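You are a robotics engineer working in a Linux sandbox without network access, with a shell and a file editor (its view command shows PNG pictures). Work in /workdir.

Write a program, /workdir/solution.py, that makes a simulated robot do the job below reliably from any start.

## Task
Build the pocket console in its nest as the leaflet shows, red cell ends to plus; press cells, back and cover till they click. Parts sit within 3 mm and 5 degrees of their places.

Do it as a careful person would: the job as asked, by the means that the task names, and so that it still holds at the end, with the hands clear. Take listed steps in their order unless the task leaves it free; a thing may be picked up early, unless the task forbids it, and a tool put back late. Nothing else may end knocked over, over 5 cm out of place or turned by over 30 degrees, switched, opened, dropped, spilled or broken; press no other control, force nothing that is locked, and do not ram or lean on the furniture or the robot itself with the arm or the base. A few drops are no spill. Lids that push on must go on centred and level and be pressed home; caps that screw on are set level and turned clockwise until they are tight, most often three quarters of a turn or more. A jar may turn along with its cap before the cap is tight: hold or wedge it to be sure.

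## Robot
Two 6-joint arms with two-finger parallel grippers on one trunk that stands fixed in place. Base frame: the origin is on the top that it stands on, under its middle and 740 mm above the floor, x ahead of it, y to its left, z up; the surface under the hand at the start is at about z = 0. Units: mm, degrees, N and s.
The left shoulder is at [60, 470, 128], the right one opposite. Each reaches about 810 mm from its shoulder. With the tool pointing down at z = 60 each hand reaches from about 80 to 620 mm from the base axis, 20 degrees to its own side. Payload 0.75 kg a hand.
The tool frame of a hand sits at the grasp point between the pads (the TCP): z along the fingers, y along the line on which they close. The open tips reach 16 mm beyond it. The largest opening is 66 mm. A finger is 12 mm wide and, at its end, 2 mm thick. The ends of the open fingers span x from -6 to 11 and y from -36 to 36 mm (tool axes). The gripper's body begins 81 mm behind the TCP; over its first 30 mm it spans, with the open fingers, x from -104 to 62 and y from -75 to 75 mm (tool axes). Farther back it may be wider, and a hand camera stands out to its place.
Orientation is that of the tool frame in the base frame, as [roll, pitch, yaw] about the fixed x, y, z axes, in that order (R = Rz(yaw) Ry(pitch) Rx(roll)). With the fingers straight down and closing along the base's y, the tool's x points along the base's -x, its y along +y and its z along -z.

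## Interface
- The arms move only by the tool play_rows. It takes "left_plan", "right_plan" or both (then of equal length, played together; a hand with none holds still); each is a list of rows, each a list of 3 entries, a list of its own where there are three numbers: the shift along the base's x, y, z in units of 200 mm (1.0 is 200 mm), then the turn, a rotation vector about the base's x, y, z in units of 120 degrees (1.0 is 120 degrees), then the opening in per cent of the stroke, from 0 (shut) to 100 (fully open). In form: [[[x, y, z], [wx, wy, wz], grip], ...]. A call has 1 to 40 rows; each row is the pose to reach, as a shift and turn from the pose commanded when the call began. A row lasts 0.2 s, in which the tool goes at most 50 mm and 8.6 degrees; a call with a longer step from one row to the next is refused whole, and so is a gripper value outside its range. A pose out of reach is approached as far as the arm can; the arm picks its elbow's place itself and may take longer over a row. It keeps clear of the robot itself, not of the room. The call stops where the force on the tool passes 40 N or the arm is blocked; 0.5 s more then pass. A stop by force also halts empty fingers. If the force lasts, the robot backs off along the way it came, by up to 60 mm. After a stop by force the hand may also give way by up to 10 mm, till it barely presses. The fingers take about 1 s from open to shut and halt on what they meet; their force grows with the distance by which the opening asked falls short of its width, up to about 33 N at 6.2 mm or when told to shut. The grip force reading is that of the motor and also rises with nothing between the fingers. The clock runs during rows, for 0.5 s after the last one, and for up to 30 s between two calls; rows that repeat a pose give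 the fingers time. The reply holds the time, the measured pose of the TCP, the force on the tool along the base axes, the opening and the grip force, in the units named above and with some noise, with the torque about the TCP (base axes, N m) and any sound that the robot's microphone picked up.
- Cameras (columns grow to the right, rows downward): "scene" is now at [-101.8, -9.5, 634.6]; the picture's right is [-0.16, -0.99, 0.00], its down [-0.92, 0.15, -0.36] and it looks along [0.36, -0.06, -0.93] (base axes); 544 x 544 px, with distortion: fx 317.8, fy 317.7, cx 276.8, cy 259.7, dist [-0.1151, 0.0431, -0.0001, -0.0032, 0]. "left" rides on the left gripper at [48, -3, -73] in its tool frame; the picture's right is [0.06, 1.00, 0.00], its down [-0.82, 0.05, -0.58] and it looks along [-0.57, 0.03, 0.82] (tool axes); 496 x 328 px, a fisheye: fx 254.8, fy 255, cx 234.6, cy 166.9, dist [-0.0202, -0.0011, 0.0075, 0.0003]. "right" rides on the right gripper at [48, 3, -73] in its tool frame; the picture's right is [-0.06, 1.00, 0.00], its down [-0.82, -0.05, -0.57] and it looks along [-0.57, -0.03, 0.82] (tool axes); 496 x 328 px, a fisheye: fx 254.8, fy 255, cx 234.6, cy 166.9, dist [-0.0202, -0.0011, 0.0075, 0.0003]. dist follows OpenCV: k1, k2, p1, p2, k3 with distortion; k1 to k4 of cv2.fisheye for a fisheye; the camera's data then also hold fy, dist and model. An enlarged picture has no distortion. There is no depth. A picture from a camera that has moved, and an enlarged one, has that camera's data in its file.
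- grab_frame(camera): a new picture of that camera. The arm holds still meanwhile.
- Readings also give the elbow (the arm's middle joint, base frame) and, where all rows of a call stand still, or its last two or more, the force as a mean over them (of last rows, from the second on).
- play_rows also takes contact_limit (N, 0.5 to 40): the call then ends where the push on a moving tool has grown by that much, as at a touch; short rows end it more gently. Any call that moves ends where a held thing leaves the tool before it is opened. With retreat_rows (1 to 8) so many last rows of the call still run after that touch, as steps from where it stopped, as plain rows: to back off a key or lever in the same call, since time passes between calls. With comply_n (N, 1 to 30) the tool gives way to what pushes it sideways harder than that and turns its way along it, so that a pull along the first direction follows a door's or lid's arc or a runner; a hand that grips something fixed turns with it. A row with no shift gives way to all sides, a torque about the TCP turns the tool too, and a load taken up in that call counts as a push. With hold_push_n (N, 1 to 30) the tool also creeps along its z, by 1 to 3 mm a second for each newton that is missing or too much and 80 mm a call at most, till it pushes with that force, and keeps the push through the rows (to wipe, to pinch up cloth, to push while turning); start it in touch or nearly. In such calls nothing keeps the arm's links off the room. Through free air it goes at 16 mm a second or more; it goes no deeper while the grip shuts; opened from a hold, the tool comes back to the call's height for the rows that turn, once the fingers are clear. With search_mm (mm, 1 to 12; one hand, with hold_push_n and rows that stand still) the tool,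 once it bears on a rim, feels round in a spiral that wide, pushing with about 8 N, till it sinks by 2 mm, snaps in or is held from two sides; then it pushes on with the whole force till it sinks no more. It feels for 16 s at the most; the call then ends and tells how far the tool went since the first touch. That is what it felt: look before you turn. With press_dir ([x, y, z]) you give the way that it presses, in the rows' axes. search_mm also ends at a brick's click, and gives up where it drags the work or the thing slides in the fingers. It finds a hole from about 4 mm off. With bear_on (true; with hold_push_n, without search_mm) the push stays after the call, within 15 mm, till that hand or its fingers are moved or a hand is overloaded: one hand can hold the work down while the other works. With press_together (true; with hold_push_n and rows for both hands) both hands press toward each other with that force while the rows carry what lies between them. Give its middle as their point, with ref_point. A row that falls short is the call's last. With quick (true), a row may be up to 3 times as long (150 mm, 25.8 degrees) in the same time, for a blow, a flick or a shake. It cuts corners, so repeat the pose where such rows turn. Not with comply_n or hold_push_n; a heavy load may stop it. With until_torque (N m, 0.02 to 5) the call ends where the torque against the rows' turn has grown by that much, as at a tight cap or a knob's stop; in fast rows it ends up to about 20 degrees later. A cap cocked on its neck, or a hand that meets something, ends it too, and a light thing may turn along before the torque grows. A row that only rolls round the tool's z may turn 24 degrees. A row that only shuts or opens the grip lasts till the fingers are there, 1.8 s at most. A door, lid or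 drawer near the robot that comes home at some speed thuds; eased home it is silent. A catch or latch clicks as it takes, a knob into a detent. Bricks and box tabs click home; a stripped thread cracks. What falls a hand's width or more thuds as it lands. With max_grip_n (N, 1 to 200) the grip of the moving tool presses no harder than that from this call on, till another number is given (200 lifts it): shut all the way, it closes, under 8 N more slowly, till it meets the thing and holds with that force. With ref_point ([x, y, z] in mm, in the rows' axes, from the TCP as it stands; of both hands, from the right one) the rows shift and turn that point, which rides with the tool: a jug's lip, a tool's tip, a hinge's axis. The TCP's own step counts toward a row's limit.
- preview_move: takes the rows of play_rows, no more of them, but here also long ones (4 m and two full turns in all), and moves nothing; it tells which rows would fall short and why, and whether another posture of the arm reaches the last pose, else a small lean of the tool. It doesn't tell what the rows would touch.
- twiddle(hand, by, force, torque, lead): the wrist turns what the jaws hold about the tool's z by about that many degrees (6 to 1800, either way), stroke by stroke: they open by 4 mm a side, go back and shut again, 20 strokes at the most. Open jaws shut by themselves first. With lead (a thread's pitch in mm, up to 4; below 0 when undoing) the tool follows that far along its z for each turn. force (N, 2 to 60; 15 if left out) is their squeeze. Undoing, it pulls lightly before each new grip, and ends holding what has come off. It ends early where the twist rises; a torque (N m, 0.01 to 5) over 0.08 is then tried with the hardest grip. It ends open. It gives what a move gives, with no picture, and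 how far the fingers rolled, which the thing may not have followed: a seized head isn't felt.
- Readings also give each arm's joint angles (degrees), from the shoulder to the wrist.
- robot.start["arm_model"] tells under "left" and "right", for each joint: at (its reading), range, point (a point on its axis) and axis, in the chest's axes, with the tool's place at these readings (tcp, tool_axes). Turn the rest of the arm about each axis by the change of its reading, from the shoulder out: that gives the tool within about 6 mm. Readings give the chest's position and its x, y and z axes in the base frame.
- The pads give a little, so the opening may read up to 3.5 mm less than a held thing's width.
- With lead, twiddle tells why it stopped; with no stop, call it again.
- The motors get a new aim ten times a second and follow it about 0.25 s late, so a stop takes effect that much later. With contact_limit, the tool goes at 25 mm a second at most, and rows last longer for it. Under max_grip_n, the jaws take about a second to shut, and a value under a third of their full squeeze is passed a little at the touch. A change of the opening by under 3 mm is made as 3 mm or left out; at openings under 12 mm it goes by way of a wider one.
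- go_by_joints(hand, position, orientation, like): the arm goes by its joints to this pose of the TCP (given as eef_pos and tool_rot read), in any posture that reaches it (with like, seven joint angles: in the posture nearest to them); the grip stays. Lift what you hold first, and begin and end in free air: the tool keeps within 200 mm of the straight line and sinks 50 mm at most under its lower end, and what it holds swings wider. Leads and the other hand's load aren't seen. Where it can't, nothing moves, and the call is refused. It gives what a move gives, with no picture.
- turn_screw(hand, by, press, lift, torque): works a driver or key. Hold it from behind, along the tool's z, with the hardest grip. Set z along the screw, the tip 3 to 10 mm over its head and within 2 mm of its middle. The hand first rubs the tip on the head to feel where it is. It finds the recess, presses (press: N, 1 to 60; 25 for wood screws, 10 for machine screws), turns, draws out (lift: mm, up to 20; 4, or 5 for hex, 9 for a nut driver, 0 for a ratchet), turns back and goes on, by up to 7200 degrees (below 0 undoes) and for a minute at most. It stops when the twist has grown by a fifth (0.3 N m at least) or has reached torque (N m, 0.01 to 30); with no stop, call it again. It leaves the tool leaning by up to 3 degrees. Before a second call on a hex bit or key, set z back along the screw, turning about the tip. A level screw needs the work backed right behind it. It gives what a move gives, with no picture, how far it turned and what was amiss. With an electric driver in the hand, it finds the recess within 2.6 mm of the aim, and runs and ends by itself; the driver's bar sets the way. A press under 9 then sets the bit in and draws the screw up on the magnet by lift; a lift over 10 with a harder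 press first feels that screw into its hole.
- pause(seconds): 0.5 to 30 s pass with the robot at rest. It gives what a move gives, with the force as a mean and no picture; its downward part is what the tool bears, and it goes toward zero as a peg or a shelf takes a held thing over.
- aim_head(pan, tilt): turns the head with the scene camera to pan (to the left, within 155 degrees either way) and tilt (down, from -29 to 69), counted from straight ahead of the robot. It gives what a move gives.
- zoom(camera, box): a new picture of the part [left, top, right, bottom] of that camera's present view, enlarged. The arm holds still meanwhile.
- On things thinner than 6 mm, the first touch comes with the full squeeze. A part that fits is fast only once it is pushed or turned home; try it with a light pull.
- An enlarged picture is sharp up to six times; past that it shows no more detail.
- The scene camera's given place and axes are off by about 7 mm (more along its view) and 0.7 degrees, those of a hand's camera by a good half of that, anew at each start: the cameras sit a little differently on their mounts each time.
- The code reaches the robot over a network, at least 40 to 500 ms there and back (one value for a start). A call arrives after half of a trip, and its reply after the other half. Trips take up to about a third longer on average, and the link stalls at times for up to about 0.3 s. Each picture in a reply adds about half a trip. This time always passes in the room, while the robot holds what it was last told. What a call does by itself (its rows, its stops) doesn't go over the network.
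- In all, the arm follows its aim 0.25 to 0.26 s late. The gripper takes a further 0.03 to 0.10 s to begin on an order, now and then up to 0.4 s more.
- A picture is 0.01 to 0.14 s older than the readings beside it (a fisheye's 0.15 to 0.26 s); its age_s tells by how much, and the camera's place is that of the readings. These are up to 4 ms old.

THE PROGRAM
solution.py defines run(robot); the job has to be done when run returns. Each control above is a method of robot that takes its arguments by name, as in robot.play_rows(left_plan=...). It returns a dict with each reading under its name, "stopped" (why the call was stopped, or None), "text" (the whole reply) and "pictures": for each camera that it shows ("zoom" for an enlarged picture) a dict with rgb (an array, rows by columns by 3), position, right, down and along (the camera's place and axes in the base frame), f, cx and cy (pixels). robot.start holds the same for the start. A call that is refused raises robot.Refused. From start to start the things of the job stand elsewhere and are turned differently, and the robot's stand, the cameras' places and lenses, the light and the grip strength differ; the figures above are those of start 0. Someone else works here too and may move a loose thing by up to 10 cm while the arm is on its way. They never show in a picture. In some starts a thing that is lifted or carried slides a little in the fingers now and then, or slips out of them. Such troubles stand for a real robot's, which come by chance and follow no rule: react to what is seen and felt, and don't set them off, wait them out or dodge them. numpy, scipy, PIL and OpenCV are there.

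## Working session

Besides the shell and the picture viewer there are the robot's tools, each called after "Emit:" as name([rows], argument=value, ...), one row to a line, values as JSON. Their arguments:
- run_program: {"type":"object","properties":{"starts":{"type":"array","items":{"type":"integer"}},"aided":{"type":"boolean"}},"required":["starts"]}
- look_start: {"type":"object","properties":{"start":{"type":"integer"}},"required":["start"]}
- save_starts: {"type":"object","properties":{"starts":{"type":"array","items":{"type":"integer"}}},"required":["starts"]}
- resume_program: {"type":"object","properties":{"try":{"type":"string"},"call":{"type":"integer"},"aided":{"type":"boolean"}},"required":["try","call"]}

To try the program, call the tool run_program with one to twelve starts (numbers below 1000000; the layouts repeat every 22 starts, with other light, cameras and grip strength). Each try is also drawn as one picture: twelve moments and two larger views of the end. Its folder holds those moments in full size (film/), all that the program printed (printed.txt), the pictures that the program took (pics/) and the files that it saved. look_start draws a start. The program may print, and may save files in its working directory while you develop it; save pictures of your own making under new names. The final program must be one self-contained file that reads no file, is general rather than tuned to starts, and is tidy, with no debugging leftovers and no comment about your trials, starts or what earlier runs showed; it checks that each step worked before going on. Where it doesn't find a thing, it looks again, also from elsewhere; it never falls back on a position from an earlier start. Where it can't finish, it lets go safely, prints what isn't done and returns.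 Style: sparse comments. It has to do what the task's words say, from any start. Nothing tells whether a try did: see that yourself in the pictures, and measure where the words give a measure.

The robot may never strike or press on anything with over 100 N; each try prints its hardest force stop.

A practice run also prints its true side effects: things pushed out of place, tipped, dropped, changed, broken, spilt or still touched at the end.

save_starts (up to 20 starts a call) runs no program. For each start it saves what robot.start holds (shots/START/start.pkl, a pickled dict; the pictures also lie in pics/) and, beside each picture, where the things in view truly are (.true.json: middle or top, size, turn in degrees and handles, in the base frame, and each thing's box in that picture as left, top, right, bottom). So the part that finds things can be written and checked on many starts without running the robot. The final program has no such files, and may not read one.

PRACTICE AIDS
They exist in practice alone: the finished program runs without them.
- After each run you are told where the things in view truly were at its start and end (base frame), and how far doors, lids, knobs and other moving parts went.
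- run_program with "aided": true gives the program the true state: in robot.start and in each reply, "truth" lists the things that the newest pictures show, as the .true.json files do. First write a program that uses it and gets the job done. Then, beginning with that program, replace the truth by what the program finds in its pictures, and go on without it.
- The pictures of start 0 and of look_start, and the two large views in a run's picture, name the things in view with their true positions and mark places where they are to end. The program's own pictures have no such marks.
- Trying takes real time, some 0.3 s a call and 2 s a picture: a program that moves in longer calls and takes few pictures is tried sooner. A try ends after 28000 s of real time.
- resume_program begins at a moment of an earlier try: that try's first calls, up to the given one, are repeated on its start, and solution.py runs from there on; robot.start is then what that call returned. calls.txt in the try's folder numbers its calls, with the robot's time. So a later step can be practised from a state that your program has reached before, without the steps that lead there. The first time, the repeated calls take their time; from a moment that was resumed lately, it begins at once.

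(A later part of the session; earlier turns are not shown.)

```bash
cd /workdir; cat src/c_cam.py src/d_shape.py src/d_tint.py
```

```text
# ---------------------------------------------------------------- pictures

class View:
    """A picture with its lens; T is the camera's pose in the frame that is worked in."""

    def __init__(self, data):
        self.rgb = np.asarray(data["rgb"])
        self.f = np.array([data["f"], data.get("fy", data["f"])], float)
        self.c = np.array([data["cx"], data["cy"]], float)
        self.k = np.asarray(data["dist"], float) if "dist" in data else None
        self.fisheye = data.get("model") == "fisheye"
        u, _, v = np.linalg.svd(np.array([data["right"], data["down"], data["along"]], float).T)
        self.T = pose(data["position"], u @ v)
        self.size, self.slopes = np.array(self.rgb.shape[1::-1]), {}

    def pixel(self, local):
        xy = local[..., :2] / np.maximum(local[..., 2:], 1e-3)
        if self.k is not None:
            k, r2 = self.k, np.sum(xy ** 2, -1, keepdims=True) + 1e-12
            if self.fisheye:
                a = np.arctan(np.sqrt(r2))
                xy = xy / np.sqrt(r2) * a * (1 + k[0] * a ** 2 + k[1] * a ** 4 + k[2] * a ** 6 + k[3] * a ** 8)
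            else:
                cross = 2 * xy[..., :1] * xy[..., 1:]
                xy = xy * (1 + k[0] * r2 + k[1] * r2 ** 2) + cross * k[[2, 3]] + (r2 + 2 * xy ** 2) * k[[3, 2]]
        return xy * self.f + self.c

    def project(self, points):
        return self.pixel(apply(inv(self.T), points))

    def rays(self, pixels):
        xy = (np.asarray(pixels, float) - self.c) / self.f
        if self.k is not None:
            flat = xy.reshape(-1, 1, 2)
            undo = cv2.fisheye.undistortPoints if self.fisheye else cv2.undistortPoints
            xy = undo(flat, np.eye(3), self.k).reshape(xy.shape)
        return unit(np.concatenate([xy, np.ones_like(xy[..., :1])], -1)) @ self.T[:3, :3].T

    def on_level(self, pixels, z):
        d = self.rays(pixels)
        return self.T[:3, 3] + d * (z - self.T[2, 3]) / np.minimum(d[..., 2:], -1e-3)

    def inside(self, pixels, margin=0):
        return np.all((pixels >= margin) & (pixels <= self.size - 1 - margin), -1)

    def gradients(self, blur):
        """Colour gradients at a blur, evened out over enlargement and shade."""
        blur = max(blur, np.clip(self.f[0] / 900, 0.9, 2.0))
        if blur not in self.slopes:
            smooth = cv2.GaussianBlur(self.rgb.astype(np.float32), (0, 0), blur)
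            gain = blur / 0.9 * np.clip(100 / (smooth.mean(2, keepdims=True) + 1), 1, 3) ** 0.5
            self.slopes[blur] = [cv2.Sobel(smooth, -1, 1 - k, k) / 8 * gain.astype(np.float32) for k in (0, 1)]
        return self.slopes[blur]


# ---------------------------------------------------------------- solid models

class Solid:
    """A convex body between two outlines with equally many corners, less any holes."""

    def __init__(self, low, high, colour=None, holes=(), traced=True):
        self.low, self.high = np.array(low, float), np.array(high, float)
        self.colour, self.holes, self.traced = colour, list(holes), traced
        corners = np.vstack([self.low, self.high])
        self.middle = corners.mean(0)
        self.radius = np.linalg.norm(corners - self.middle, axis=1).max()
        low2, high2 = np.roll(self.low, -1, 0), np.roll(self.high, -1, 0)
        caps = [np.cross(ring, np.roll(ring, -1, 0)).sum(0) for ring in (self.low, self.high)]
        normals = unit(np.vstack([np.cross(high2 - self.low, self.high - low2), caps]))
        on = np.vstack([(self.low + high2) / 2, self.low.mean(0), self.high.mean(0)])
        self.normals = normals * np.where(np.sum(normals * (on - self.middle), 1) < 0, -1, 1)[:, None]
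        self.offsets = (corners @ self.normals.T).max(0)
        n = len(self.low)
        side = self.normals[:n]
        self.edges = np.concatenate([
            np.stack([self.high, high2, side, np.tile(self.normals[-1], (n, 1))], 1),
            np.stack([self.low, low2, side, np.tile(self.normals[-2], (n, 1))], 1),
            np.stack([self.low, self.high, side, np.roll(side, 1, 0)], 1)])
        if np.linalg.norm(self.high.mean(0) - self.low.mean(0)) < 0.15:
            self.edges = self.edges[:n]

    def moved(self, T):
        return Solid(apply(T, self.low), apply(T, self.high), self.colour,
                     [h.moved(T) for h in self.holes], self.traced)

    def span(self, origin, rays):
        slope = rays @ self.normals.T
        t = (self.offsets - self.normals @ origin) / np.where(np.abs(slope) < 1e-9, 1e-9, slope)
        ins, outs = np.where(slope < -1e-9, t, -1e9), np.where(slope >= -1e-9, t, 1e9)
        return ins.max(1), outs.min(1), ins.argmax(1), outs.argmin(1)

    def hit(self, origin, rays):
        t, end, face, _ = self.span(origin, rays)
        normal = self.normals[face]
        spans = [(h, *h.span(origin, rays)) for h in self.holes]
        for hole, a, b, _, out in spans * min(len(spans), 2):
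            through = (a <= t + 1e-2) & (b > t) & (b > a)
            t = np.where(through, b, t)
            normal[through] = -hole.normals[out[through]]
        return np.where((t < end - 2e-2) & (t > 0), t, np.inf), normal

    def depth(self, points):
        """How far points lie inside (negative: at least that far outside)."""
        d = (self.offsets - points @ self.normals.T).min(-1)
        for hole in self.holes:
            d = np.minimum(d, -hole.depth(points))
        return d


def prism(outline, z0, z1, colour=None, top=None, **more):
    outline = np.asarray(outline, float)
    top = outline if top is None else np.asarray(top, float)
    return Solid(np.c_[outline, np.full(len(outline), z0)], np.c_[top, np.full(len(top), z1)], colour, **more)


def block(x0, x1, y0, y1, z0, z1, colour=None, **more):
    return prism([(x0, y0), (x1, y0), (x1, y1), (x0, y1)], z0, z1, colour, **more)


def slab(x, y, dx, dy, z0, z1, colour=None, **more):
    return block(x - dx / 2, x + dx / 2, y - dy / 2, y + dy / 2, z0, z1, colour, **more)


def circle(x, y, r, n=32):
    a = (np.arange(n) + 0.5) * 2 * np.pi / n
    return np.c_[np.cos(a), np.sin(a)] * r * (1 + 3.3 / n ** 2) + (x, y)


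def disc(x, y, r, z0, z1, colour=None, r1=None, **more):
    n = 32 if r > 4 else 20
    return prism(circle(x, y, r, n), z0, z1, colour, circle(x, y, r1 or r, n), **more)


class Shape:
    def __init__(self, solids):
        self.solids = solids
        self.middles = np.array([s.middle for s in solids])
        self.radii = np.array([s.radius for s in solids])
        traced = [(p, p is not s) for s in solids if s.traced for p in [s] + s.holes if p.traced]
        self.edges = np.concatenate([p.edges for p, _ in traced]) if traced else np.zeros((0, 4, 3))
        self.hollow = np.concatenate([np.full(len(p.edges), h) for p, h in traced] + [np.zeros(0, bool)])
        self.corners = np.vstack([np.vstack([s.low, s.high]) for s in solids])
        self.middle = (self.corners.min(0) + self.corners.max(0)) / 2
        self.size = np.linalg.norm(self.corners - self.middle, axis=1).max()

    def clearance(self, points, within):
        """The least distance of the points from the shape, negative inside, and within at the most."""
        points = points[np.linalg.norm(points - self.middle, axis=1) < self.size + within]
        near = cdist(self.middles, points) < self.radii[:, None] + within
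        return min([within] + [-self.solids[k].depth(points[near[k]]).max() for k in np.flatnonzero(near.any(1))])


def cast(bodies, origin, rays):
    """Distance, shaded colour and body number of what each ray meets; bodies are (shape, pose)."""
    distance, colour, owner = np.full(len(rays), np.inf), np.full((len(rays), 3), np.nan), np.full(len(rays), -1)
    for number, (shape, T) in enumerate(bodies):
        o, d = apply(inv(T), origin), rays @ T[:3, :3]
        to = shape.middle - o
        passing = np.flatnonzero(to @ to - (d @ to) ** 2 < shape.size ** 2)
        to = shape.middles - o
        near = np.sum(to ** 2, 1) - (d[passing] @ to.T) ** 2 < shape.radii ** 2
        for k in np.flatnonzero(near.any(0)):
            solid, which = shape.solids[k], passing[near[:, k]]
            t, normal = solid.hit(o, d[which])
            first = t < distance[which]
            which = which[first]
            distance[which], owner[which] = t[first], number
            light = 0.62 + 0.38 * (normal[first] @ T[2, :3])
            colour[which] = np.nan if solid.colour is None else np.outer(light, solid.colour)
    return distance, colour, owner


# ---------------------------------------------------------------- fitting models to edges

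class Trace:
    """Points on a model's edges that a view should show, with the colour step expected across each."""

    def __init__(self, view, shape, T, others=(), count=500):
        self.view = view
        eye = view.T[:3, 3]
        a, b, n1, n2 = shape.edges.transpose(1, 0, 2)
        toward = apply(inv(T), eye) - (a + b) / 2
        f1, f2 = np.sum(n1 * toward, 1) > 0, np.sum(n2 * toward, 1) > 0
        sharp = np.sum(n1 * n2, 1) < 0.85
        usable = np.where(sharp, f1 | f2 | shape.hollow, (f1 != f2) & ~shape.hollow)
        reach = np.linalg.norm(np.cross(b - a, unit(toward)), axis=1) / np.linalg.norm(toward, axis=1)
        ends = np.cumsum(reach * view.f[0] * usable)
        at = np.arange(1.0, ends[-1], max(2.5, ends[-1] / 12000))
        edge = np.searchsorted(ends, at)
        part = (ends[edge] - at) / (ends - np.r_[0, ends[:-1]])[edge]
        points = a[edge] + (b - a)[edge] * part[:, None]
        local = apply(inv(view.T) @ T, points)
        keep = np.flatnonzero(view.inside(view.pixel(local), 4) & (local[:, 2] > 15))
        self.spacing = max(2.5, ends[-1] / 12000) * max(1.0, len(keep) / 2 / count)
        if len(keep) > 2 * count:
            keep = keep[np.linspace(0, len(keep) - 1, 2 * count).astype(int)]
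        self.edge, self.part, self.points = edge[keep], part[keep], points[keep]
        self.tangents = unit(b - a)[self.edge]
        self.step = self.hue = np.zeros((len(keep), 3))
        self.weight = self.loose = np.ones(len(keep))
        if not len(keep):
            return
        px, normal = self.place(T)
        world = apply(T, self.points)
        rays = np.vstack([unit(world - eye), view.rays(px + 1.2 * normal), view.rays(px - 1.2 * normal)])
        distance, colour, owner = cast([(shape, T), *others], eye, rays)
        distance, colour, owner = distance.reshape(3, -1), colour.reshape(3, -1, 3), owner.reshape(3, -1)
        own = np.linalg.norm(world - eye, axis=1)
        step = colour[1] - colour[2]
        size = np.linalg.norm(step, axis=1)
        drop = np.abs(np.minimum(distance[1], 1e4) - np.minimum(distance[2], 1e4)) > 1.5 + 6 * own / view.f[0]
        touches = (np.abs(distance[1:] - own) < 0.6 + 5 * own / view.f[0]) & (owner[1:] == 0)
        covered = ((distance[1:] < own - 1.0) & (owner[1:] > 0)).any(0)
        plain = size < 12
        self.step = np.nan_to_num(unit(step)) * ~plain[:, None]
        shade = colour[1:].mean(2, keepdims=True)
        hue = np.subtract(*colour[1:] / shade)
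        tinted = np.linalg.norm(hue, axis=1) > 0.08
        mean = unit(np.add(*colour[1:] / shade))
        self.hue = np.nan_to_num(unit(hue - mean * np.sum(hue * mean, 1, keepdims=True))) * tinted[:, None]
        shaded = ~tinted & (np.abs(np.log(shade[0] / shade[1])[:, 0]) < 0.55)
        self.loose = np.where(self.step.any(1), 0.4 * shaded, 0.7)
        self.weight = np.where(plain, 0.4, np.where(shaded, 0.55, np.clip(np.nan_to_num(size, nan=70) / 70, 0.6, 1.0)))
        self.select((distance[0] > own - 0.35) & touches.any(0) & ~covered & (~plain | drop))

    def select(self, keep):
        for name in ("edge", "part", "points", "tangents", "step", "hue", "loose", "weight"):
            setattr(self, name, getattr(self, name)[keep])

    def place(self, T):
        M = inv(self.view.T) @ T
        px = self.view.pixel(apply(M, self.points))
        along = unit(self.view.pixel(apply(M, self.points + 0.1 * self.tangents)) - px)
        return px, np.c_[-along[:, 1], along[:, 0]]

    def response(self, px, normal, offsets, blur=0.0):
        """The strength of the expected edge at offsets (points, n, 2) from each point."""
        at = (px[:, None] + offsets).astype(np.float32)
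        gx, gy = (cv2.remap(g, at, None, cv2.INTER_LINEAR) for g in self.view.gradients(blur))
        g = gx * normal[:, None, :1] + gy * normal[:, None, 1:]
        size = np.linalg.norm(g, axis=2)
        aligned = size / (np.sqrt(np.sum(gx ** 2 + gy ** 2, 2)) + 0.3)
        signed = np.maximum(np.einsum("pnc,pc->pn", g, self.step), 0) ** 2 / (size + 1e-6)
        tinted = 1.5 * np.einsum("pnc,pc->pn", g, self.hue)
        return np.max([signed, tinted, self.loose[:, None] * size], 0) * aligned ** 2

    def match(self, T, reach):
        """Finds the edge across each point, within reach pixels."""
        px, normal = self.place(T)
        s = np.arange(-np.ceil(reach) - 1, np.ceil(reach) + 1.5)
        r = self.response(px, normal, s[None, :, None] * normal[:, None])
        peak = (r[:, 1:-1] >= r[:, :-2]) & (r[:, 1:-1] > r[:, 2:])
        k = 1 + np.argmax(peak * np.sqrt(r[:, 1:-1]) * np.exp(-0.7 * (s[1:-1] / reach) ** 2), 1)
        i = np.arange(len(k))
        before, here, after = r[i, k - 1], r[i, k], r[i, k + 1]
        off = s[k] + np.clip(0.5 * (after - before) / np.maximum(2 * here - before - after, 1e-6), -0.5, 0.5)
        self.normal, self.found = normal, px + off[:, None] * normal
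        self.strength = np.clip((here - 0.8) / 2.0, 0, 1) * peak[i, k - 1]
        return off

    def misses(self, T):
        return np.sum((self.view.project(apply(T, self.points)) - self.found) * self.normal, 1)

    def slopes(self, T):
        px = self.view.project(apply(T, self.points) + 0.01 * np.eye(4, 3)[:, None])
        return np.sum((px[:3] - px[3]) * self.normal, 2).T / 0.01


def scale(view, point):
    """Pixels per millimetre at a point."""
    return view.f[0] / np.linalg.norm(point - view.T[:3, 3])


class Fit:
    """A pose with the share of the model's edges that agree, and the covariance about its centre."""

    def __init__(self, T, score=0.0, count=0, doubt=None, centre=None, evidence=-np.inf):
        self.T, self.score, self.count, self.doubt, self.centre, self.evidence = T, score, count, doubt, centre, evidence


def fit(views, shape, T, others=(), reach=2.0, spread=(5, 5, 5, 5, 5, 5), prior=None, axes=np.eye(3),
        centre=None, slack=0.03, count=400, rounds=12):
    """Moves a model onto the edges in the views.

    spread is how far (mm and degrees, along axes) it may be from prior, slack how far each view may be off.
    others are the bodies round it, or a function that gives them for a view.
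    """
    prior = T if prior is None else prior
    middle = shape.middle if centre is None else np.asarray(centre, float)
    around = others if callable(others) else lambda view: others
    to_middle, frame = shift(*middle), block_diag(axes, axes)
    stiffness = [frame @ np.diag(1.0 / np.square(spread)) @ frame.T]
    for view in views:
        sight = apply(T, middle) - view.T[:3, 3]
        stiffness.append(np.linalg.inv(slack ** 2 * np.eye(3) + np.outer(sight, sight) * (0.06 / shape.size) ** 2))
    stiffness, offsets = block_diag(*stiffness), np.zeros((len(views), 3))
    traces, traced_at = {}, None
    for number in range(rounds):
        moved = np.inf if traced_at is None else np.abs(gap(traced_at, T) * np.repeat([1, shape.size / 57], 3)).max()
        if moved > 0.8 or (number == 6 and moved > 0.2):
            traces = {k: Trace(v, shape, shift(*offsets[k]) @ T, around(v), count) for k, v in enumerate(views)}
            traces, traced_at = {k: t for k, t in traces.items() if len(t.points) > 5}, T
        if not traces:
            return Fit(T)
        rows = []
        for k, trace in traces.items():
            seen = shift(*offsets[k]) @ T
            span = max(reach * scale(trace.view, apply(T, trace.points.mean(0))), 2.5)
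            trace.match(seen, span)
            J = np.zeros((len(trace.points), len(stiffness)))
            J[:, 6 + 3 * k:9 + 3 * k] = J[:, :3] = trace.slopes(seen)
            J[:, 3:6] = np.radians(np.cross((trace.points - middle) @ T[:3, :3].T, J[:, :3]))
            weight = trace.weight * trace.strength * min(1.0, 150 / len(J)) / max(1.0, span / 5) ** 2
            rows.append((J, trace.misses(seen), weight, np.full(len(J), span)))
        J, miss, weight, span = (np.concatenate(column) for column in zip(*rows))
        off, d = np.r_[gap(prior @ to_middle, T @ to_middle), offsets.ravel()], np.zeros(len(stiffness))
        for soft in (1.0, 0.5, 0.3, 0.3):
            w = weight / (1 + ((miss + J @ d) / (soft * span)) ** 2) ** 2
            H = stiffness + J.T @ (J * w[:, None])
            d = -np.linalg.solve(H, stiffness @ off + J.T @ (w * miss))
        T, offsets = nudge(T @ to_middle, d[:6]) @ inv(to_middle), offsets + d[6:].reshape(-1, 3)
        if span.max() <= 2.5 and np.abs(d).max() < 0.03:
            break
        reach *= 0.6
    agree = total = evidence = 0.0
    for k, trace in traces.items():
        fineness = scale(trace.view, apply(T, middle))
        near = max(1.2, 0.18 * fineness)
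        close = np.abs(trace.match(shift(*offsets[k]) @ T, near + 1.3)) < near
        agree += trace.weight @ (trace.strength * close)
        total += trace.weight.sum()
        evidence += trace.weight @ (trace.strength * close - 0.45) * trace.spacing / fineness
    return Fit(T, agree / total, total, np.linalg.inv(H)[:6, :6], apply(T, middle), evidence)


def slide(view, shape, T, others=(), reach=15.0, turns=(0,), count=200, steps=14):
    """Tries a model at shifts across the view, and turned about the upright; gives the best pose and its evidence."""
    trace, best = Trace(view, shape, T, others, count), (T, -np.inf)
    if len(trace.points) < 6:
        return T, 0.0
    middle = apply(T, trace.points.mean(0))
    fineness = scale(view, middle)
    grid = np.linspace(-1, 1, 2 * int(np.clip(reach * fineness / 2, 2, steps)) + 1) * reach * fineness
    offsets = np.stack(np.meshgrid(grid, grid), -1).reshape(1, -1, 2)
    for angle in turns:
        turned = shift(*middle) @ turn(z=angle) @ shift(*-middle) @ T
        r = trace.response(*trace.place(turned), offsets, round(grid[1] - grid[0]) * 0.45)
        evidence = trace.weight @ (r / (r + 5.0) - 0.3) * trace.spacing / fineness
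        k = np.argmax(evidence)
        if evidence[k] > best[1]:
            at = view.project(middle)
            eye, swing = view.T[:3, 3], between(*view.rays([at, at + offsets[0, k]]))
            best = shift(*(eye + swing @ (middle - eye) - middle)) @ turned, evidence[k]
    return best


# ---------------------------------------------------------------- finding things by colour

def tint(rgb):
    """Two measures of hue and a lightly weighted one of brightness."""
    log = np.log(np.asarray(rgb, np.float32) + 8)
    return np.stack([log[..., 0] - log[..., 1], log[..., 2] - log[..., 1], 0.3 * log.mean(-1)], -1)


def lattice(middle, half, pitch):
    steps = [np.arange(-int(h / pitch), int(h / pitch) + 1) * pitch for h in half]
    return np.stack(np.meshgrid(*steps, [0.0], indexing="ij"), -1)[:, :, 0] + middle


class Sheet:
    """A view laid out on a level plane, and how much each spot differs from the bodies known to be there."""

    def __init__(self, view, bodies, middle, half, pitch):
        self.pitch, self.eye, self.points = pitch, view.T[:3, 3], lattice(middle, half, pitch)
        px = view.project(self.points)
        smooth = cv2.GaussianBlur(view.rgb, (0, 0), max(0.3, 0.35 * pitch * scale(view, middle)))
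        self.tint = tint(cv2.remap(smooth, px.astype(np.float32), None, cv2.INTER_LINEAR))
        self.rays = unit(self.points - self.eye)
        distance, colour, owner = cast(bodies, self.eye, self.rays.reshape(-1, 3))
        self.distance, owner = distance.reshape(px.shape[:2]), owner.reshape(px.shape[:2])
        known = tint(colour).reshape(self.tint.shape)
        seen = view.inside(px) & (self.rays @ view.T[:3, 2] > 0.3) & np.isfinite(known[..., 0])
        self.novelty = np.zeros(seen.shape, np.float32)
        if not seen.any():
            return
        self.tint -= np.median((self.tint - known)[seen], 0)
        for body in np.unique(owner[seen]):
            mine = seen & (owner == body)
            known[mine] += np.clip(np.median((self.tint - known)[mine], 0), -0.1, 0.1)
        step = max(1, round(1.2 / pitch))
        differences = [np.sum((self.tint - np.roll(known, (i * step, j * step), (0, 1))) ** 2, -1)
                       for i in (-1, 0, 1) for j in (-1, 0, 1)]
        least = np.nan_to_num(np.min(differences, 0)) * seen
        self.novelty = (least ** 2 / (least ** 2 + 0.13 ** 4)).astype(np.float32)

    def likeness(self, paint):
        width = 0.17 + 0.18 * np.linalg.norm(paint[:2] - tint(GREY)[:2])
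        return np.exp(-0.5 * np.sum((self.tint - paint) ** 2, -1) / width ** 2).astype(np.float32)

    def matches(self, bodies, yaws, count=3):
        """The best (merit, point, yaw) for a group of bodies, judged by its colours from above."""
        size = max(np.linalg.norm(apply(T, shape.corners)[:, :2], axis=1).max() for shape, T in bodies)
        rim = 3 + 0.1 * size
        points = lattice(np.zeros(3), (size + rim + self.pitch,) * 2, self.pitch)
        eye = np.array([0, 0, 5000.0])
        _, colour, owner = cast(bodies, eye, unit(points - eye).reshape(-1, 3))
        inside = (owner >= 0).reshape(points.shape[:2])
        paints = tint(np.where(np.isnan(colour), GREY, colour)).reshape(points.shape)
        ring = ~inside & (ndimage.distance_transform_edt(~inside) * self.pitch < rim)
        layers, left = [], inside.copy()
        while left.sum() > 0.04 * inside.sum():
            values, counts = np.unique(paints[left].round(1), axis=0, return_counts=True)
            paint = values[counts.argmax()]
            mask = left & (np.linalg.norm(paints - paint, axis=-1) < 0.15)
            left &= ~mask
            kernel = mask / inside.sum() - 0.6 * ring / ring.sum() * mask.sum() / inside.sum()
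            layers.append((self.novelty * self.likeness(paint), kernel.astype(np.float32)))
        maps = []
        for yaw in yaws:
            M = cv2.getRotationMatrix2D(((len(points) - 1) / 2,) * 2, float(yaw), 1.0)
            maps.append(sum(cv2.filter2D(layer, -1, cv2.warpAffine(kernel, M, kernel.shape), borderType=cv2.BORDER_CONSTANT)
                            for layer, kernel in layers))
        merit, best, found = np.max(maps, 0), np.argmax(maps, 0), []
        for _ in range(count):
            k = np.unravel_index(merit.argmax(), merit.shape)
            found.append((merit[k], self.points[k], yaws[best[k]]))
            merit[np.linalg.norm(self.points - self.points[k], axis=-1) < size] = -1
        return found
```

```bash
cd /workdir; cat src/e_models.py
```

```text
# ---------------------------------------------------------------- the kit
# Frames: x away from the robot, y to its left, z up, each part as it lies in the finished console.

MAT, TAN, PURPLE, STEEL, IVORY = (120, 165, 148), (205, 192, 168), (140, 95, 195), (170, 174, 184), (215, 212, 202)
ORANGE, TEAL, RED, GREEN = (225, 120, 52), (30, 140, 145), (205, 55, 55), (35, 115, 62)
WHITE, GREY, SLATE, DARK, BLACK = (215, 217, 222), (160, 163, 170), (92, 96, 110), (62, 62, 68), (46, 46, 50)
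SIGNS = (-1, 1)
FLOOR, WALL = 22.0, 31.75


def face_shape():
    cuts = [slab(0, 0, 33.2, 44.2, 19.9, FLOOR), disc(9, 42, 5.55, 19, FLOOR + 0.02), disc(1, 57, 5.55, 19, FLOOR + 0.02),
            slab(-3, -50, 21.9, 7.9, 19, FLOOR), slab(-3, -50, 7.9, 21.9, 19, FLOOR)]
    solids = [slab(0, 0, 58, 144, 20, FLOOR, PURPLE, holes=cuts),
              slab(0, 0, 33.2, 44.2, 19.1, 19.2, (160, 168, 162), traced=False),
              block(-29, -27.15, -72, 72, FLOOR, WALL, PURPLE), block(27.15, 29, -40.5, 40.5, FLOOR, WALL, PURPLE),
              disc(-16, 47, 10.2, FLOOR, 24.45, PURPLE, holes=[disc(-16, 47, 9.33, FLOOR, 24.45)])]
    solids += [disc(x, y, 7.37, FLOOR - 0.03, FLOOR + 0.04, paint, holes=[disc(x, y, 5.55, 20, 23, traced=False)])
               for x, y, paint in ((9, 42, (55, 165, 175)), (1, 57, ORANGE))]
    solids += [slab(-20.5 + 3 * i, 47, 1.2, 11.1, FLOOR - 0.03, FLOOR + 0.04, DARK) for i in range(4)]
    for x, y in ((19.5, 30), (-19.1, -32)):
        solids += [disc(x, y, 2.9, FLOOR, 32, PURPLE), disc(x, y, 1.5, 32, 35.2, PURPLE),
                   disc(x, y, 1.5, 35.2, 36.9, PURPLE, r1=0.45)]
    for b in SIGNS:
        solids += [block(-27.15, 29, b * 70.15, b * 72, FLOOR, WALL, PURPLE),
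                   block(27.15, 29, b * 63.5, b * 70.15, FLOOR, WALL, PURPLE),
                   block(21.8, 23, b * 42, b * 62, FLOOR, 25.5, PURPLE),
                   disc(17, b * 66, 2.15, FLOOR, 32, PURPLE), disc(-21, b * 65.7, 2.15, FLOOR, 32, PURPLE)]
        for a in SIGNS:
            solids += [block(a * 20.5, a * 21.7, b * 19.1, b * 25.5, FLOOR, 25.7, PURPLE),
                       block(a * 15, a * 20.5, b * 25.5, b * 26.7, FLOOR, 25.7, PURPLE),
                       block(a * 25.2, a * 26.9, b * 20, b * 28, FLOOR, 34.4, PURPLE),
                       block(a * 12, a * 20, b * 68.2, b * 69.9, FLOOR, 34.4, PURPLE)]
    return Shape(solids)


def nest_shape():
    clamps = [clamp for s in SIGNS for clamp in (block(s * 30.2, s * 37, -25.9, 25.9, 14.5, 24.3, IVORY),
                                                 block(-19.9, 19.9, s * 73, s * 80, 14.5, 24.3, IVORY))]
    return Shape([slab(0, 0, 94.1, 182.3, 0, 14.5, STEEL)] + clamps)


def tray_shape(x, y, stands):
    solids = [slab(0, 0, 2 * x, 2 * y, 0, 4, TAN), block(x - 3, x + 12, -42, 42, 0, 30, traced=False)]
    for s in SIGNS:
        solids += [block(s * x, s * (x - 2.65), -y, y, 4, 9.9, TAN),
                   block(2.65 - x, x - 2.65, s * y, s * (y - 2.65), 4, 9.9, TAN)]
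    return Shape(solids + stands)


def key_tray_shape():
    stands = [(54, -14, 21.7, 21.7), (-2, 56, 15.7, 15.7), (-2, 18, 10.6, 10.6), (-2, -14.4, 10.6, 10.6),
              (-50.6, 34, 9.8, 21.9), (-50.6, -30, 9.8, 21.9), (54, -60, 18, 18), (-2, -58, 10, 25.8)]
    return tray_shape(89.8, 94.8, [slab(*stand, 4, 10, TAN) for stand in stands]
                      + [slab(52, 46, 32, 42, 4, 10, TAN, traced=False)])


def board_tray_shape():
    cradles = [slab(x, y, 16, 5, 4, 12, TAN, traced=False) for x in (-56, -88) for y in (-61, -31)]
    return tray_shape(124.7, 94.8, cradles)


def speaker_shape():
    return Shape([disc(0, 0, 8.45, 0, 0.6, r1=9, traced=False), disc(0, 0, 9, 0.6, 4), disc(0, 0, 9, 4, 4.7, r1=6),
                  disc(0, 0, 6, 4.7, 8), disc(0, 0, 4.52, 8, 8.05, DARK), disc(0, 0, 7.5, -0.05, 0, BLACK)])


def screen_shape():
    return Shape([slab(0, 0, 39.5, 49.5, 0.1, 7.15, (120, 115, 108)), slab(0, 0, 39.5, 49.5, 7.1, 7.2, WHITE, traced=False),
                  block(-19.75, -8.8, -13.1, 13.1, 7.2, 7.28, (220, 140, 70))])


def round_key_shape(paint):
    return Shape([disc(0, 0, 4, 0, 0.9, paint, r1=4.84), disc(0, 0, 4.84, 0.9, 5.3, paint),
                  disc(0, 0, 6.3, 5.3, 11, paint, holes=[disc(0, 0, 4.35, 8.25, 11)])])


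def cross_key_shape():
    return Shape([slab(0, 0, 20.6, 6.9, 0, 5.3, DARK), slab(0, 0, 6.9, 20.6, 0, 5.3, DARK),
                  disc(0, 0, 12.47, 5.3, 10.9, DARK, holes=[disc(0, 0, 9.56, 8, 10.9)])])


def shoulder_key_shape():
    return Shape([block(-1.2, 3.9, -10.6, 10.6, 0, 9.4, GREY), block(-3.85, -1.2, -12.9, 12.9, 0, 9.4, GREY)])


def oval_pad_shape():
    a = np.linspace(0, np.pi, 17)
    end = np.c_[7.35 * np.cos(a), 7.35 * np.sin(a) + 8.45]
    solids = [prism(np.vstack([end, -end]), 3.2, 6.25, WHITE)]
    for y in (-8.5, 8.5):
        solids += [disc(0, y, 2.16, 6.25, 6.45, DARK), disc(0, y, 3.5, 0, 3.2, WHITE, traced=False)]
    return Shape(solids)


def round_pad_shape():
    dots = [disc(x, y, 2.16, 6.3, 6.5, DARK) for x, y in ((7.5, 0), (0, 7.5), (-7.5, 0), (0, -7.5))]
    return Shape([disc(0, 0, 12.57, 3.5, 5.7, WHITE), disc(0, 0, 12.57, 5.7, 6.3, WHITE, r1=11.97),
                  disc(0, 0, 8.5, 0, 3.5, WHITE, traced=False)] + dots)


def board_shape():
    solids = [slab(0, 0, 48, 134, 0, 1.55, GREEN, holes=[disc(19.5, 30, 2, -1, 1.55), disc(-19.1, -32, 2, -1, 1.55)]),
              slab(4, -48, 14, 14, 1.55, 3.05, BLACK), slab(-4, 44, 15.9, 7.7, 1.55, 3.55, BLACK),
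              slab(-18.9, -48, 8.1, 9.3, 1.55, 5.2)] + [disc(x, 58, 3.15, 1.55, 8.1, (25, 35, 70)) for x in (-2, 10)]
    for x in (-13, 13):
        solids += [slab(x, 0, 11, 45.2, 1.55, 2.3, BLACK), block(x - 6.55, x + 6.55, -24.75, -22.55, 9.8, 10.7, RED)]
        for b in SIGNS:
            solids.append(block(x - 6.5, x + 6.5, b * 22.6, b * 24.7, 1.55, 10.6, BLACK))
            solids += [block(x + a * 5.6, x + a * 7.1, b * 13, b * 19, 1.55, 7.6, BLACK) for a in SIGNS]
    return Shape(solids)


def cell_shape():
    pieces = [disc(0, 0, 5, -21.2, -10.1, RED), disc(0, 0, 5, -10.1, 21.6, DARK), disc(0, 0, 1.8, -22.2, -21.2, traced=False)]
    return Shape([piece.moved(turn(x=-90)) for piece in pieces])


def back_shape():
    cuts = [slab(0, 0, 43, 52, 14.7, 16.6), slab(0, 0, 54.3, 140.3, -1, 14.8, traced=False)]
    return Shape([slab(0, 0, 57.8, 143.8, 0, 16.6, PURPLE, holes=cuts)])


def cover_shape():
    return Shape([slab(0, 0, 46.4, 56.2, 3.5, 7, SLATE), slab(0, 0, 42, 51, 0, 3.5, SLATE, traced=False)])


@lru_cache(maxsize=None)
def jaws(width):
    """Both fingers in the hand's frame, whose origin lies between their ends."""
    solids = []
    for s in SIGNS:
        def cut(x0, x1, y0, y1):
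            return [(x, s * (width / 2 + y)) for x, y in ((x0, y0), (x1, y0), (x1, y1), (x0, y1))]
        waist = cut(-19.3, 13.1, 3.95, 19.5)
        solids += [prism(waist, -40, 0, BLACK, cut(-5.04, 5.04, -0.13, 1.45)),
                   prism(cut(-27, 18, 6.2, 24), -62, -40, BLACK, waist, traced=False),
                   prism(cut(10, 27, 6, 24), -68, -54, BLACK, cut(10, 25, 5.5, 23), traced=False)]
    shape = Shape(solids)
    outer = shape.edges[:, :2, 2].max(1) > -39
    shape.edges, shape.hollow = shape.edges[outer], shape.hollow[outer]
    return shape


def skin(solid, pitch, part=1.0):
    """Points all over a solid's sides, from its high end over the given part of its length."""
    length, points = np.linalg.norm(solid.high - solid.low, axis=1).max() * part, []
    for s in np.linspace(0, part, 2 + int(length / pitch)):
        ring = solid.high + s * (solid.low - solid.high)
        for a, b in zip(ring, np.roll(ring, -1, 0)):
            points.append(np.linspace(a, b, 1 + int(np.linalg.norm(b - a) / pitch), endpoint=False))
    return np.vstack(points)


@lru_cache(maxsize=None)
def hand_points(width):
    """The fingers, with the strips that their ends sweep on the way in, and the bulk behind them."""
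    fingers = jaws(width).solids
    swept = [block(-5, 5, s * width / 2, s * (width / 2 + 0.1), -12, 0) for s in SIGNS]
    bulk = [block(-108, 58, -75, 75, -127, -96), block(-40, 40, -40, 40, -230, -127),
            slab(0, 0, 42, 42, -25, 0).moved(shift(44, 0, -88) @ turn(y=-35))]
    return (np.vstack([skin(f, 1.3, 0.3) for f in fingers[::3]] + [skin(s, 2.0) for s in swept]
                      + [skin(f, 5.0) for f in fingers]), np.vstack([skin(b, 18.0) for b in bulk]))


TABLE = Shape([block(-400, 900, -900, 900, -30, 0, MAT, traced=False)]), np.eye(4)
FEET = Shape([prism(circle(60, y, r, 8), z0, z1, traced=False) for y in (-470, 470)
              for r, z0, z1 in ((105, 0, 12.5), (65, 12.5, 80))] + [disc(0, 0, 48, 0, 40, traced=False)]), np.eye(4)
POST_AND_LEAFLET = Shape([disc(0, 0, 34, 40, 600), prism([(318, -330), (600, -330), (600, 330), (318, 330)], 0, 270,
                                                         top=[(390, -330), (600, -330), (600, 330), (390, 330)])]), np.eye(4)
```

```bash
cd /workdir; cat mock.py; cat dev2.py; cp -r src snap/c4
```

```text
"""python mock.py START [file]: runs solution.py on a crude local robot"""
import sys,os,pickle,json,glob,time,copy
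import numpy as np
S=int(sys.argv[1]); path=os.path.abspath(sys.argv[2] if len(sys.argv)>2 else 'solution.py')
os.makedirs(f'/workdir/mockrun/{S}',exist_ok=True); os.chdir(f'/workdir/mockrun/{S}')
for f in glob.glob('*'): os.remove(f)
exec(compile(''.join(open(f).read() for f in sorted(glob.glob('/workdir/src/[a-g]_*.py'))),'mocksrc','exec'))
rng=np.random.default_rng(S)
class Robot:
    class Refused(Exception): pass
    def __init__(s):
        s.start=st=pickle.load(open(f'/workdir/shots/{S}/start.pkl','rb')); s.t=0.0; s.n=0
        th={}
        for f in sorted(glob.glob(f'/workdir/shots/{S}/pics/*.true.json')):
            for t in json.load(open(f))['things']:
                if abs(t['centre'][1])<450: th[t['name']]=t
        P=lambda n:shift(*th[n]['centre'][:2])@turn(z=th[n]['yaw']+90)
        class Fx: pass
        s.fx=[Fx(),Fx(),Fx()]
        for f,T in zip(s.fx,(P('console face') if 'console face' in th else shift(170,-30),P('screen module')@shift(-52,-46),P('console main board')@shift(-2,0))): f.T=T
        s.parts=parts_list(*s.fx); s.static=[TABLE,FEET,(face_shape(),s.fx[0].T),(nest_shape(),s.fx[0].T),(key_tray_shape(),s.fx[1].T),(board_tray_shape(),s.fx[2].T)]
        s.pose={}
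        for p in s.parts:
            if p.on: s.pose[p]=p.T
            if p.name=='back': s.pose[p]=P('console back')@shift(z=4)
            if not p.on:
                t=[v for k,v in th.items() if p.name.split()[0] in k][0]; best=None
                for az in range(0,360,15):
                    T=shift(*t['centre'])@turn(z=az)@turn(y=t['tilt'])@turn(z=t['yaw']-az)@shift(*-p.shape.middle)
                    c=min(sh.clearance(apply(inv(B)@T,p.points),3) for sh,B in s.static)+rng.random()*.2
                    if best is None or c>best[0]: best=c,T
                s.pose[p]=best[1]; s.fall(p,False)
        s.A={}
        for n in('left','right'):
            a=Fx(); a.ch=Chain(st['arm_model'][n],shift(z=128)); a.cmd=pose(st[n+'_eef_pos'],Rotation.from_euler('xyz',st[n+'_tool_rot'],degrees=True).as_matrix())
            a.qc=a.ch.ik(a.cmd,np.array(st[n+'_joint angles'])[a.ch.live]); a.q=a.qc.copy(); a.off=rng.normal(size=6)*[.5,.4,.3,2.5,2.5,2.5]; a.w=66.; a.held=None
            a.cam=inv(a.cmd@TIP)@View(st['pictures'][n]).T; a.true=nudge(a.cam,rng.normal(size=6)*[2,2,2,.3,.3,.3]); s.A[n]=a
        s.head=View(st['pictures']['scene']).T; s.head_true=nudge(s.head,rng.normal(size=6)*[4,4,5,.4,.4,.4])
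    def others(s,p): return s.static+[(o.shape,T) for o,T in s.pose.items() if o is not p]
    def fall(s,p,right=True):
        T=s.pose[p]
        if right and lean(T)<32: m=apply(T,p.shape.middle); T=shift(*m)@pose(R=between(T[:3,2],[0,0,1]))@shift(*-m)@T
        c=lambda T:min(sh.clearance(apply(inv(B)@T,p.points),3) for sh,B in s.others(p)); k=0
        while c(T)<-.3 and k<8: T=shift(z=.2)@T; k+=1
        for _ in range(60):
            if c(shift(z=-.15)@T)<-.1: break
            T=shift(z=-max(.15,c(T)))@T
        s.pose[p]=T
    def hand(s,a): return a.ch.fk(a.q+a.off)@TIP
    def reply(s,**k):
        r=dict(time=s.t,stopped=None,text='',**k)
        for n,a in s.A.items():
            T=a.ch.fk(a.q); r.update({n+'_eef_pos':list(T[:3,3].round(1)),n+'_tool_rot':list(Rotation.from_matrix(T[:3,:3]).as_euler('xyz',degrees=True).round(1)),n+'_joint angles':list(np.insert(a.q,2,0).round(1)),n+'_grip_width':a.w,n+'_ft_force':[0,0,0],n+'_finger_force':0})
        return r
    def preview_move(s,**k): return {'text':'all reached'}
    def pause(s,seconds): s.t+=seconds; return s.reply()
    def go_by_joints(s,hand,position,orientation,like):
        a=s.A[hand]; a.cmd=pose(position,Rotation.from_euler('xyz',orientation,degrees=True).as_matrix()); s.t+=1; return s.reply()
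    def aim_head(s,pan,tilt): return s.reply()
    def play_rows(s,**k):
        n=[x for x in k if x.endswith('_plan')][0]; rows=k[n]; a=s.A[n[:-5]]; C=last=a.cmd; assert 1<=len(rows)<=40; json.dumps(k)
        for d,w,g in rows:
            T=nudge(C,np.r_[np.array(d)*200,np.array(w)*120]); e=gap(last,T); last=T; assert np.linalg.norm(e[:3])<=50 and np.linalg.norm(e[3:])<=8.6 and 0<=g<=100
            a.qc=a.ch.ik(T,a.qc); assert np.all(a.qc>a.ch.range[:,0]) and np.all(a.qc<a.ch.range[:,1]),a.qc
            c=a.qc+[0,.5,.85,0,.05,0]; b=np.array([.17,1,.45,.1,.15,.13]); q=np.clip(a.q,c-b,c+b); q+=(c-q)*np.array([.1,.01,.15,.15,.15,.15]); q0=a.q; a.q=q; s.t+=.2
            H=s.hand(a); pts=apply(H,hand_points(round(a.w))[0])
            if a.held: s.pose[a.held]=H@a.rel; pts=np.vstack([pts,apply(s.pose[a.held],a.held.points)])
            c=min(sh.clearance(apply(inv(B),pts),1) for sh,B in s.others(a.held))
            if c<-.7: print(f'  mock: t={s.t:.0f} overlap {c:.1f} at',H[:3,3].round(),a.held and a.held.name)
        a.cmd=last; s.t+=.7; g=round(g*.66); H=s.hand(a)
        if a.held and g>a.w: p=a.held; a.held=None; s.fall(p)
        if not a.held:
            for p,T in s.pose.items():
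                L=apply(inv(H)@T,p.points); L=L[(abs(L[:,0])<5)&(L[:,2]<.6)&(L[:,2]>-25)&(abs(L[:,1])<a.w/2+1)]
                if len(L) and np.ptp(L[:,1])>g: a.held=p; a.rel=shift(y=-(L[:,1].max()+L[:,1].min())/2)@inv(H)@T; a.w=np.ptp(L[:,1])-.3; s.pose[p]=H@a.rel; break
            else: a.w=float(g)
        return s.reply()
    def render(s,camera,box=None):
        d=dict(s.start['pictures'][camera]); v=View(d); bodies=s.others(None)
        if camera=='scene': v.T,true=s.head,s.head_true
        else: a=s.A[camera]; v.T=a.ch.fk(a.q)@TIP@a.cam; true=s.hand(a)@a.true; bodies=bodies+[(jaws(round(a.w*2)/2),s.hand(a))]
        T0=v.T; v.T=np.eye(4)
        if box is not None:
            r=v.rays(np.array([box[:2],box[2:],[box[0],box[3]],[box[2],box[1]]])); r=r[:,:2]/r[:,2:]; lo,hi=r.min(0),r.max(0); N=300; f=N/(hi-lo).max()
            d=dict(rgb=np.zeros((N,N,3)),f=f,cx=-lo[0]*f,cy=-lo[1]*f,right=d['right'],down=d['down'],along=d['along'],position=d['position']); v=View(d)
        v.T=true; px=np.stack(np.meshgrid(np.arange(v.size[0]),np.arange(v.size[1])),-1).reshape(-1,2)
        px=px+rng.uniform(-.5,.5,px.shape); rays=v.rays(px); dist,col,_=cast(bodies,true[:3,3],rays); p=true[:3,3]+rays*np.minimum(dist,1e4)[:,None]
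        col=np.where(np.isnan(col),np.where(np.abs(p[:,1:2])>360,60,150+14*np.sin(p[:,2:])*3),col)
        d['rgb']=np.clip(cv2.GaussianBlur(col.reshape(v.size[1],v.size[0],3),(0,0),.8)+rng.normal(size=(v.size[1],v.size[0],3))*2,0,255).astype(np.uint8)
        d.update(position=T0[:3,3],right=T0[:3,0],down=T0[:3,1],along=T0[:3,2]); return d
    def grab_frame(s,camera): return {'pictures':{camera:s.render(camera)}}
    def zoom(s,camera,box): json.dumps(box); return {'pictures':{'zoom':s.render(camera,box)}}
r=Robot(); t0=time.time(); G={'MOCK':r}; exec(compile(open(path).read(),path,'exec'),G)
try: G['run'](r)
finally:
    print('sim',round(r.t),'real',round(time.time()-t0))
    for p in r.parts:
        goal=(r.pose[p.base] if p.base in r.pose else p.base.T)@p.seat; d=gap(goal,p.like(r.pose[p],goal))
        if np.abs(d[:3]).max()<15: print(p.name,d.round(1),end='; ')
import pickle,json,glob,sys,os,time
src=''.join(open(f).read() for f in sorted(glob.glob('/workdir/src/*.py')))
open('/workdir/_all.py','w').write(src)
_d=open('/workdir/dev.py').read()
exec(compile(src,'/workdir/_all.py','exec'))
exec(_d[_d.index('def start(s)'):])
_l=open('/workdir/exp/lib0.py').read(); exec(_l[_l.index('def pack('):_l.index('def jump(')])
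np.set_printoptions(precision=2,suppress=True,linewidth=200)
def truth(s):
    th={}
    for f in sorted(glob.glob(f'/workdir/shots/{s}/pics/*.true.json')):
        for t in json.load(open(f))['things']: th.setdefault((t['name'],tuple(round(c) for c in t.get('centre',[0]))),t)
    return list(th.values())
class Fx: pass
NAMES={'orange key':'round orange keycap','teal key':'round teal keycap','cross key':'cross keycap','speaker':'small speaker'}
PARTS={p.name:p for p in parts_list(Fx(),Fx(),Fx())}
SHAPES={'face':face_shape(),'key tray':key_tray_shape(),'board tray':board_tray_shape(),**{n:p.shape for n,p in PARTS.items()}}
NEST=nest_shape()
def runlog(d):
    d=d if os.path.isdir(d) else '/workdir/runs/'+d
    return pickle.load(open(d+'/log.pkl','rb'))
def getview(L,n):
    d=L['views'][n]; v=View.__new__(View); v.__dict__.update(d); v.slopes={}; v.rgb=cv2.imdecode(d['jpg'],1)[...,::-1].copy()
    v.own=[] if d['eye']=='scene' else [(jaws(round(2*d['width'])/2),d['hand'])]
    return v
def world(v,*without):
    W=getattr(v,'world',{}); return [TABLE,FEET]+([(NEST,W['face'])] if 'face' in W else [])+[(SHAPES[n],T) for n,T in W.items() if n not in without]+v.own
def show(run,ns,names=None,size=300,cols=5,gain=1.3,fits=True,count=250):
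    L=runlog(run) if isinstance(run,str) else run; ims=[]
    for n in ns:
        v=getview(L,n); F=[l for l in L['log'] if l['kind']=='fit' and n in l['views'] and l['name'] in SHAPES]
        k=size/v.size[0]; t=str(n)
        if F and fits:
            f=max(F,key=lambda l:l['score']); im=overlay(v,[(SHAPES[f['name']],f['T'])],world(v,f['name']),k=k,count=count,gain=gain); t+=f" {f['name'][:12]} {f['score']:.2f}"
        else: im=overlay(v,[],k=k,gain=gain)
        ims.append(label(im,t))
    return ims
def out(ims,cols=5):
    if os.path.exists('v/a.png'): os.remove('v/a.png')
    savepng('v/a.png',grid_im(ims,cols))
def trace(run,t0,t1,ref=None):
    L=runlog(run) if isinstance(run,str) else run; R=[l for l in L['log'] if l['kind']=='read' and t0<=l['t']<=t1]
    T0=R[0]['T']; C0=R[0]['cmd']; ref=T0[:3,3] if ref is None else np.array(ref)
    for l in R: print('%.0f'%l['t'],'at',l['T'][:3,3]-ref,'cmd',(l['cmd']@TIP)[:3,3]-(C0@TIP)[:3,3]+T0[:3,3]-ref,'rot',gap(T0,l['T'])[3:].round(1),'f',np.round(l['f']).astype(int),l['w'],l['ff'])
def crop(v,c,r,size=300,gain=1.4):
    c=np.array(c,float); k=size/(2*r); M=np.array([[k,0,size/2-k*c[0]],[0,k,size/2-k*c[1]]]); im=cv2.warpAffine(v.rgb,M,(size,size),flags=cv2.INTER_CUBIC)
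    return np.clip(255*(im/255.)**(1/gain),0,255).astype(np.uint8)
```

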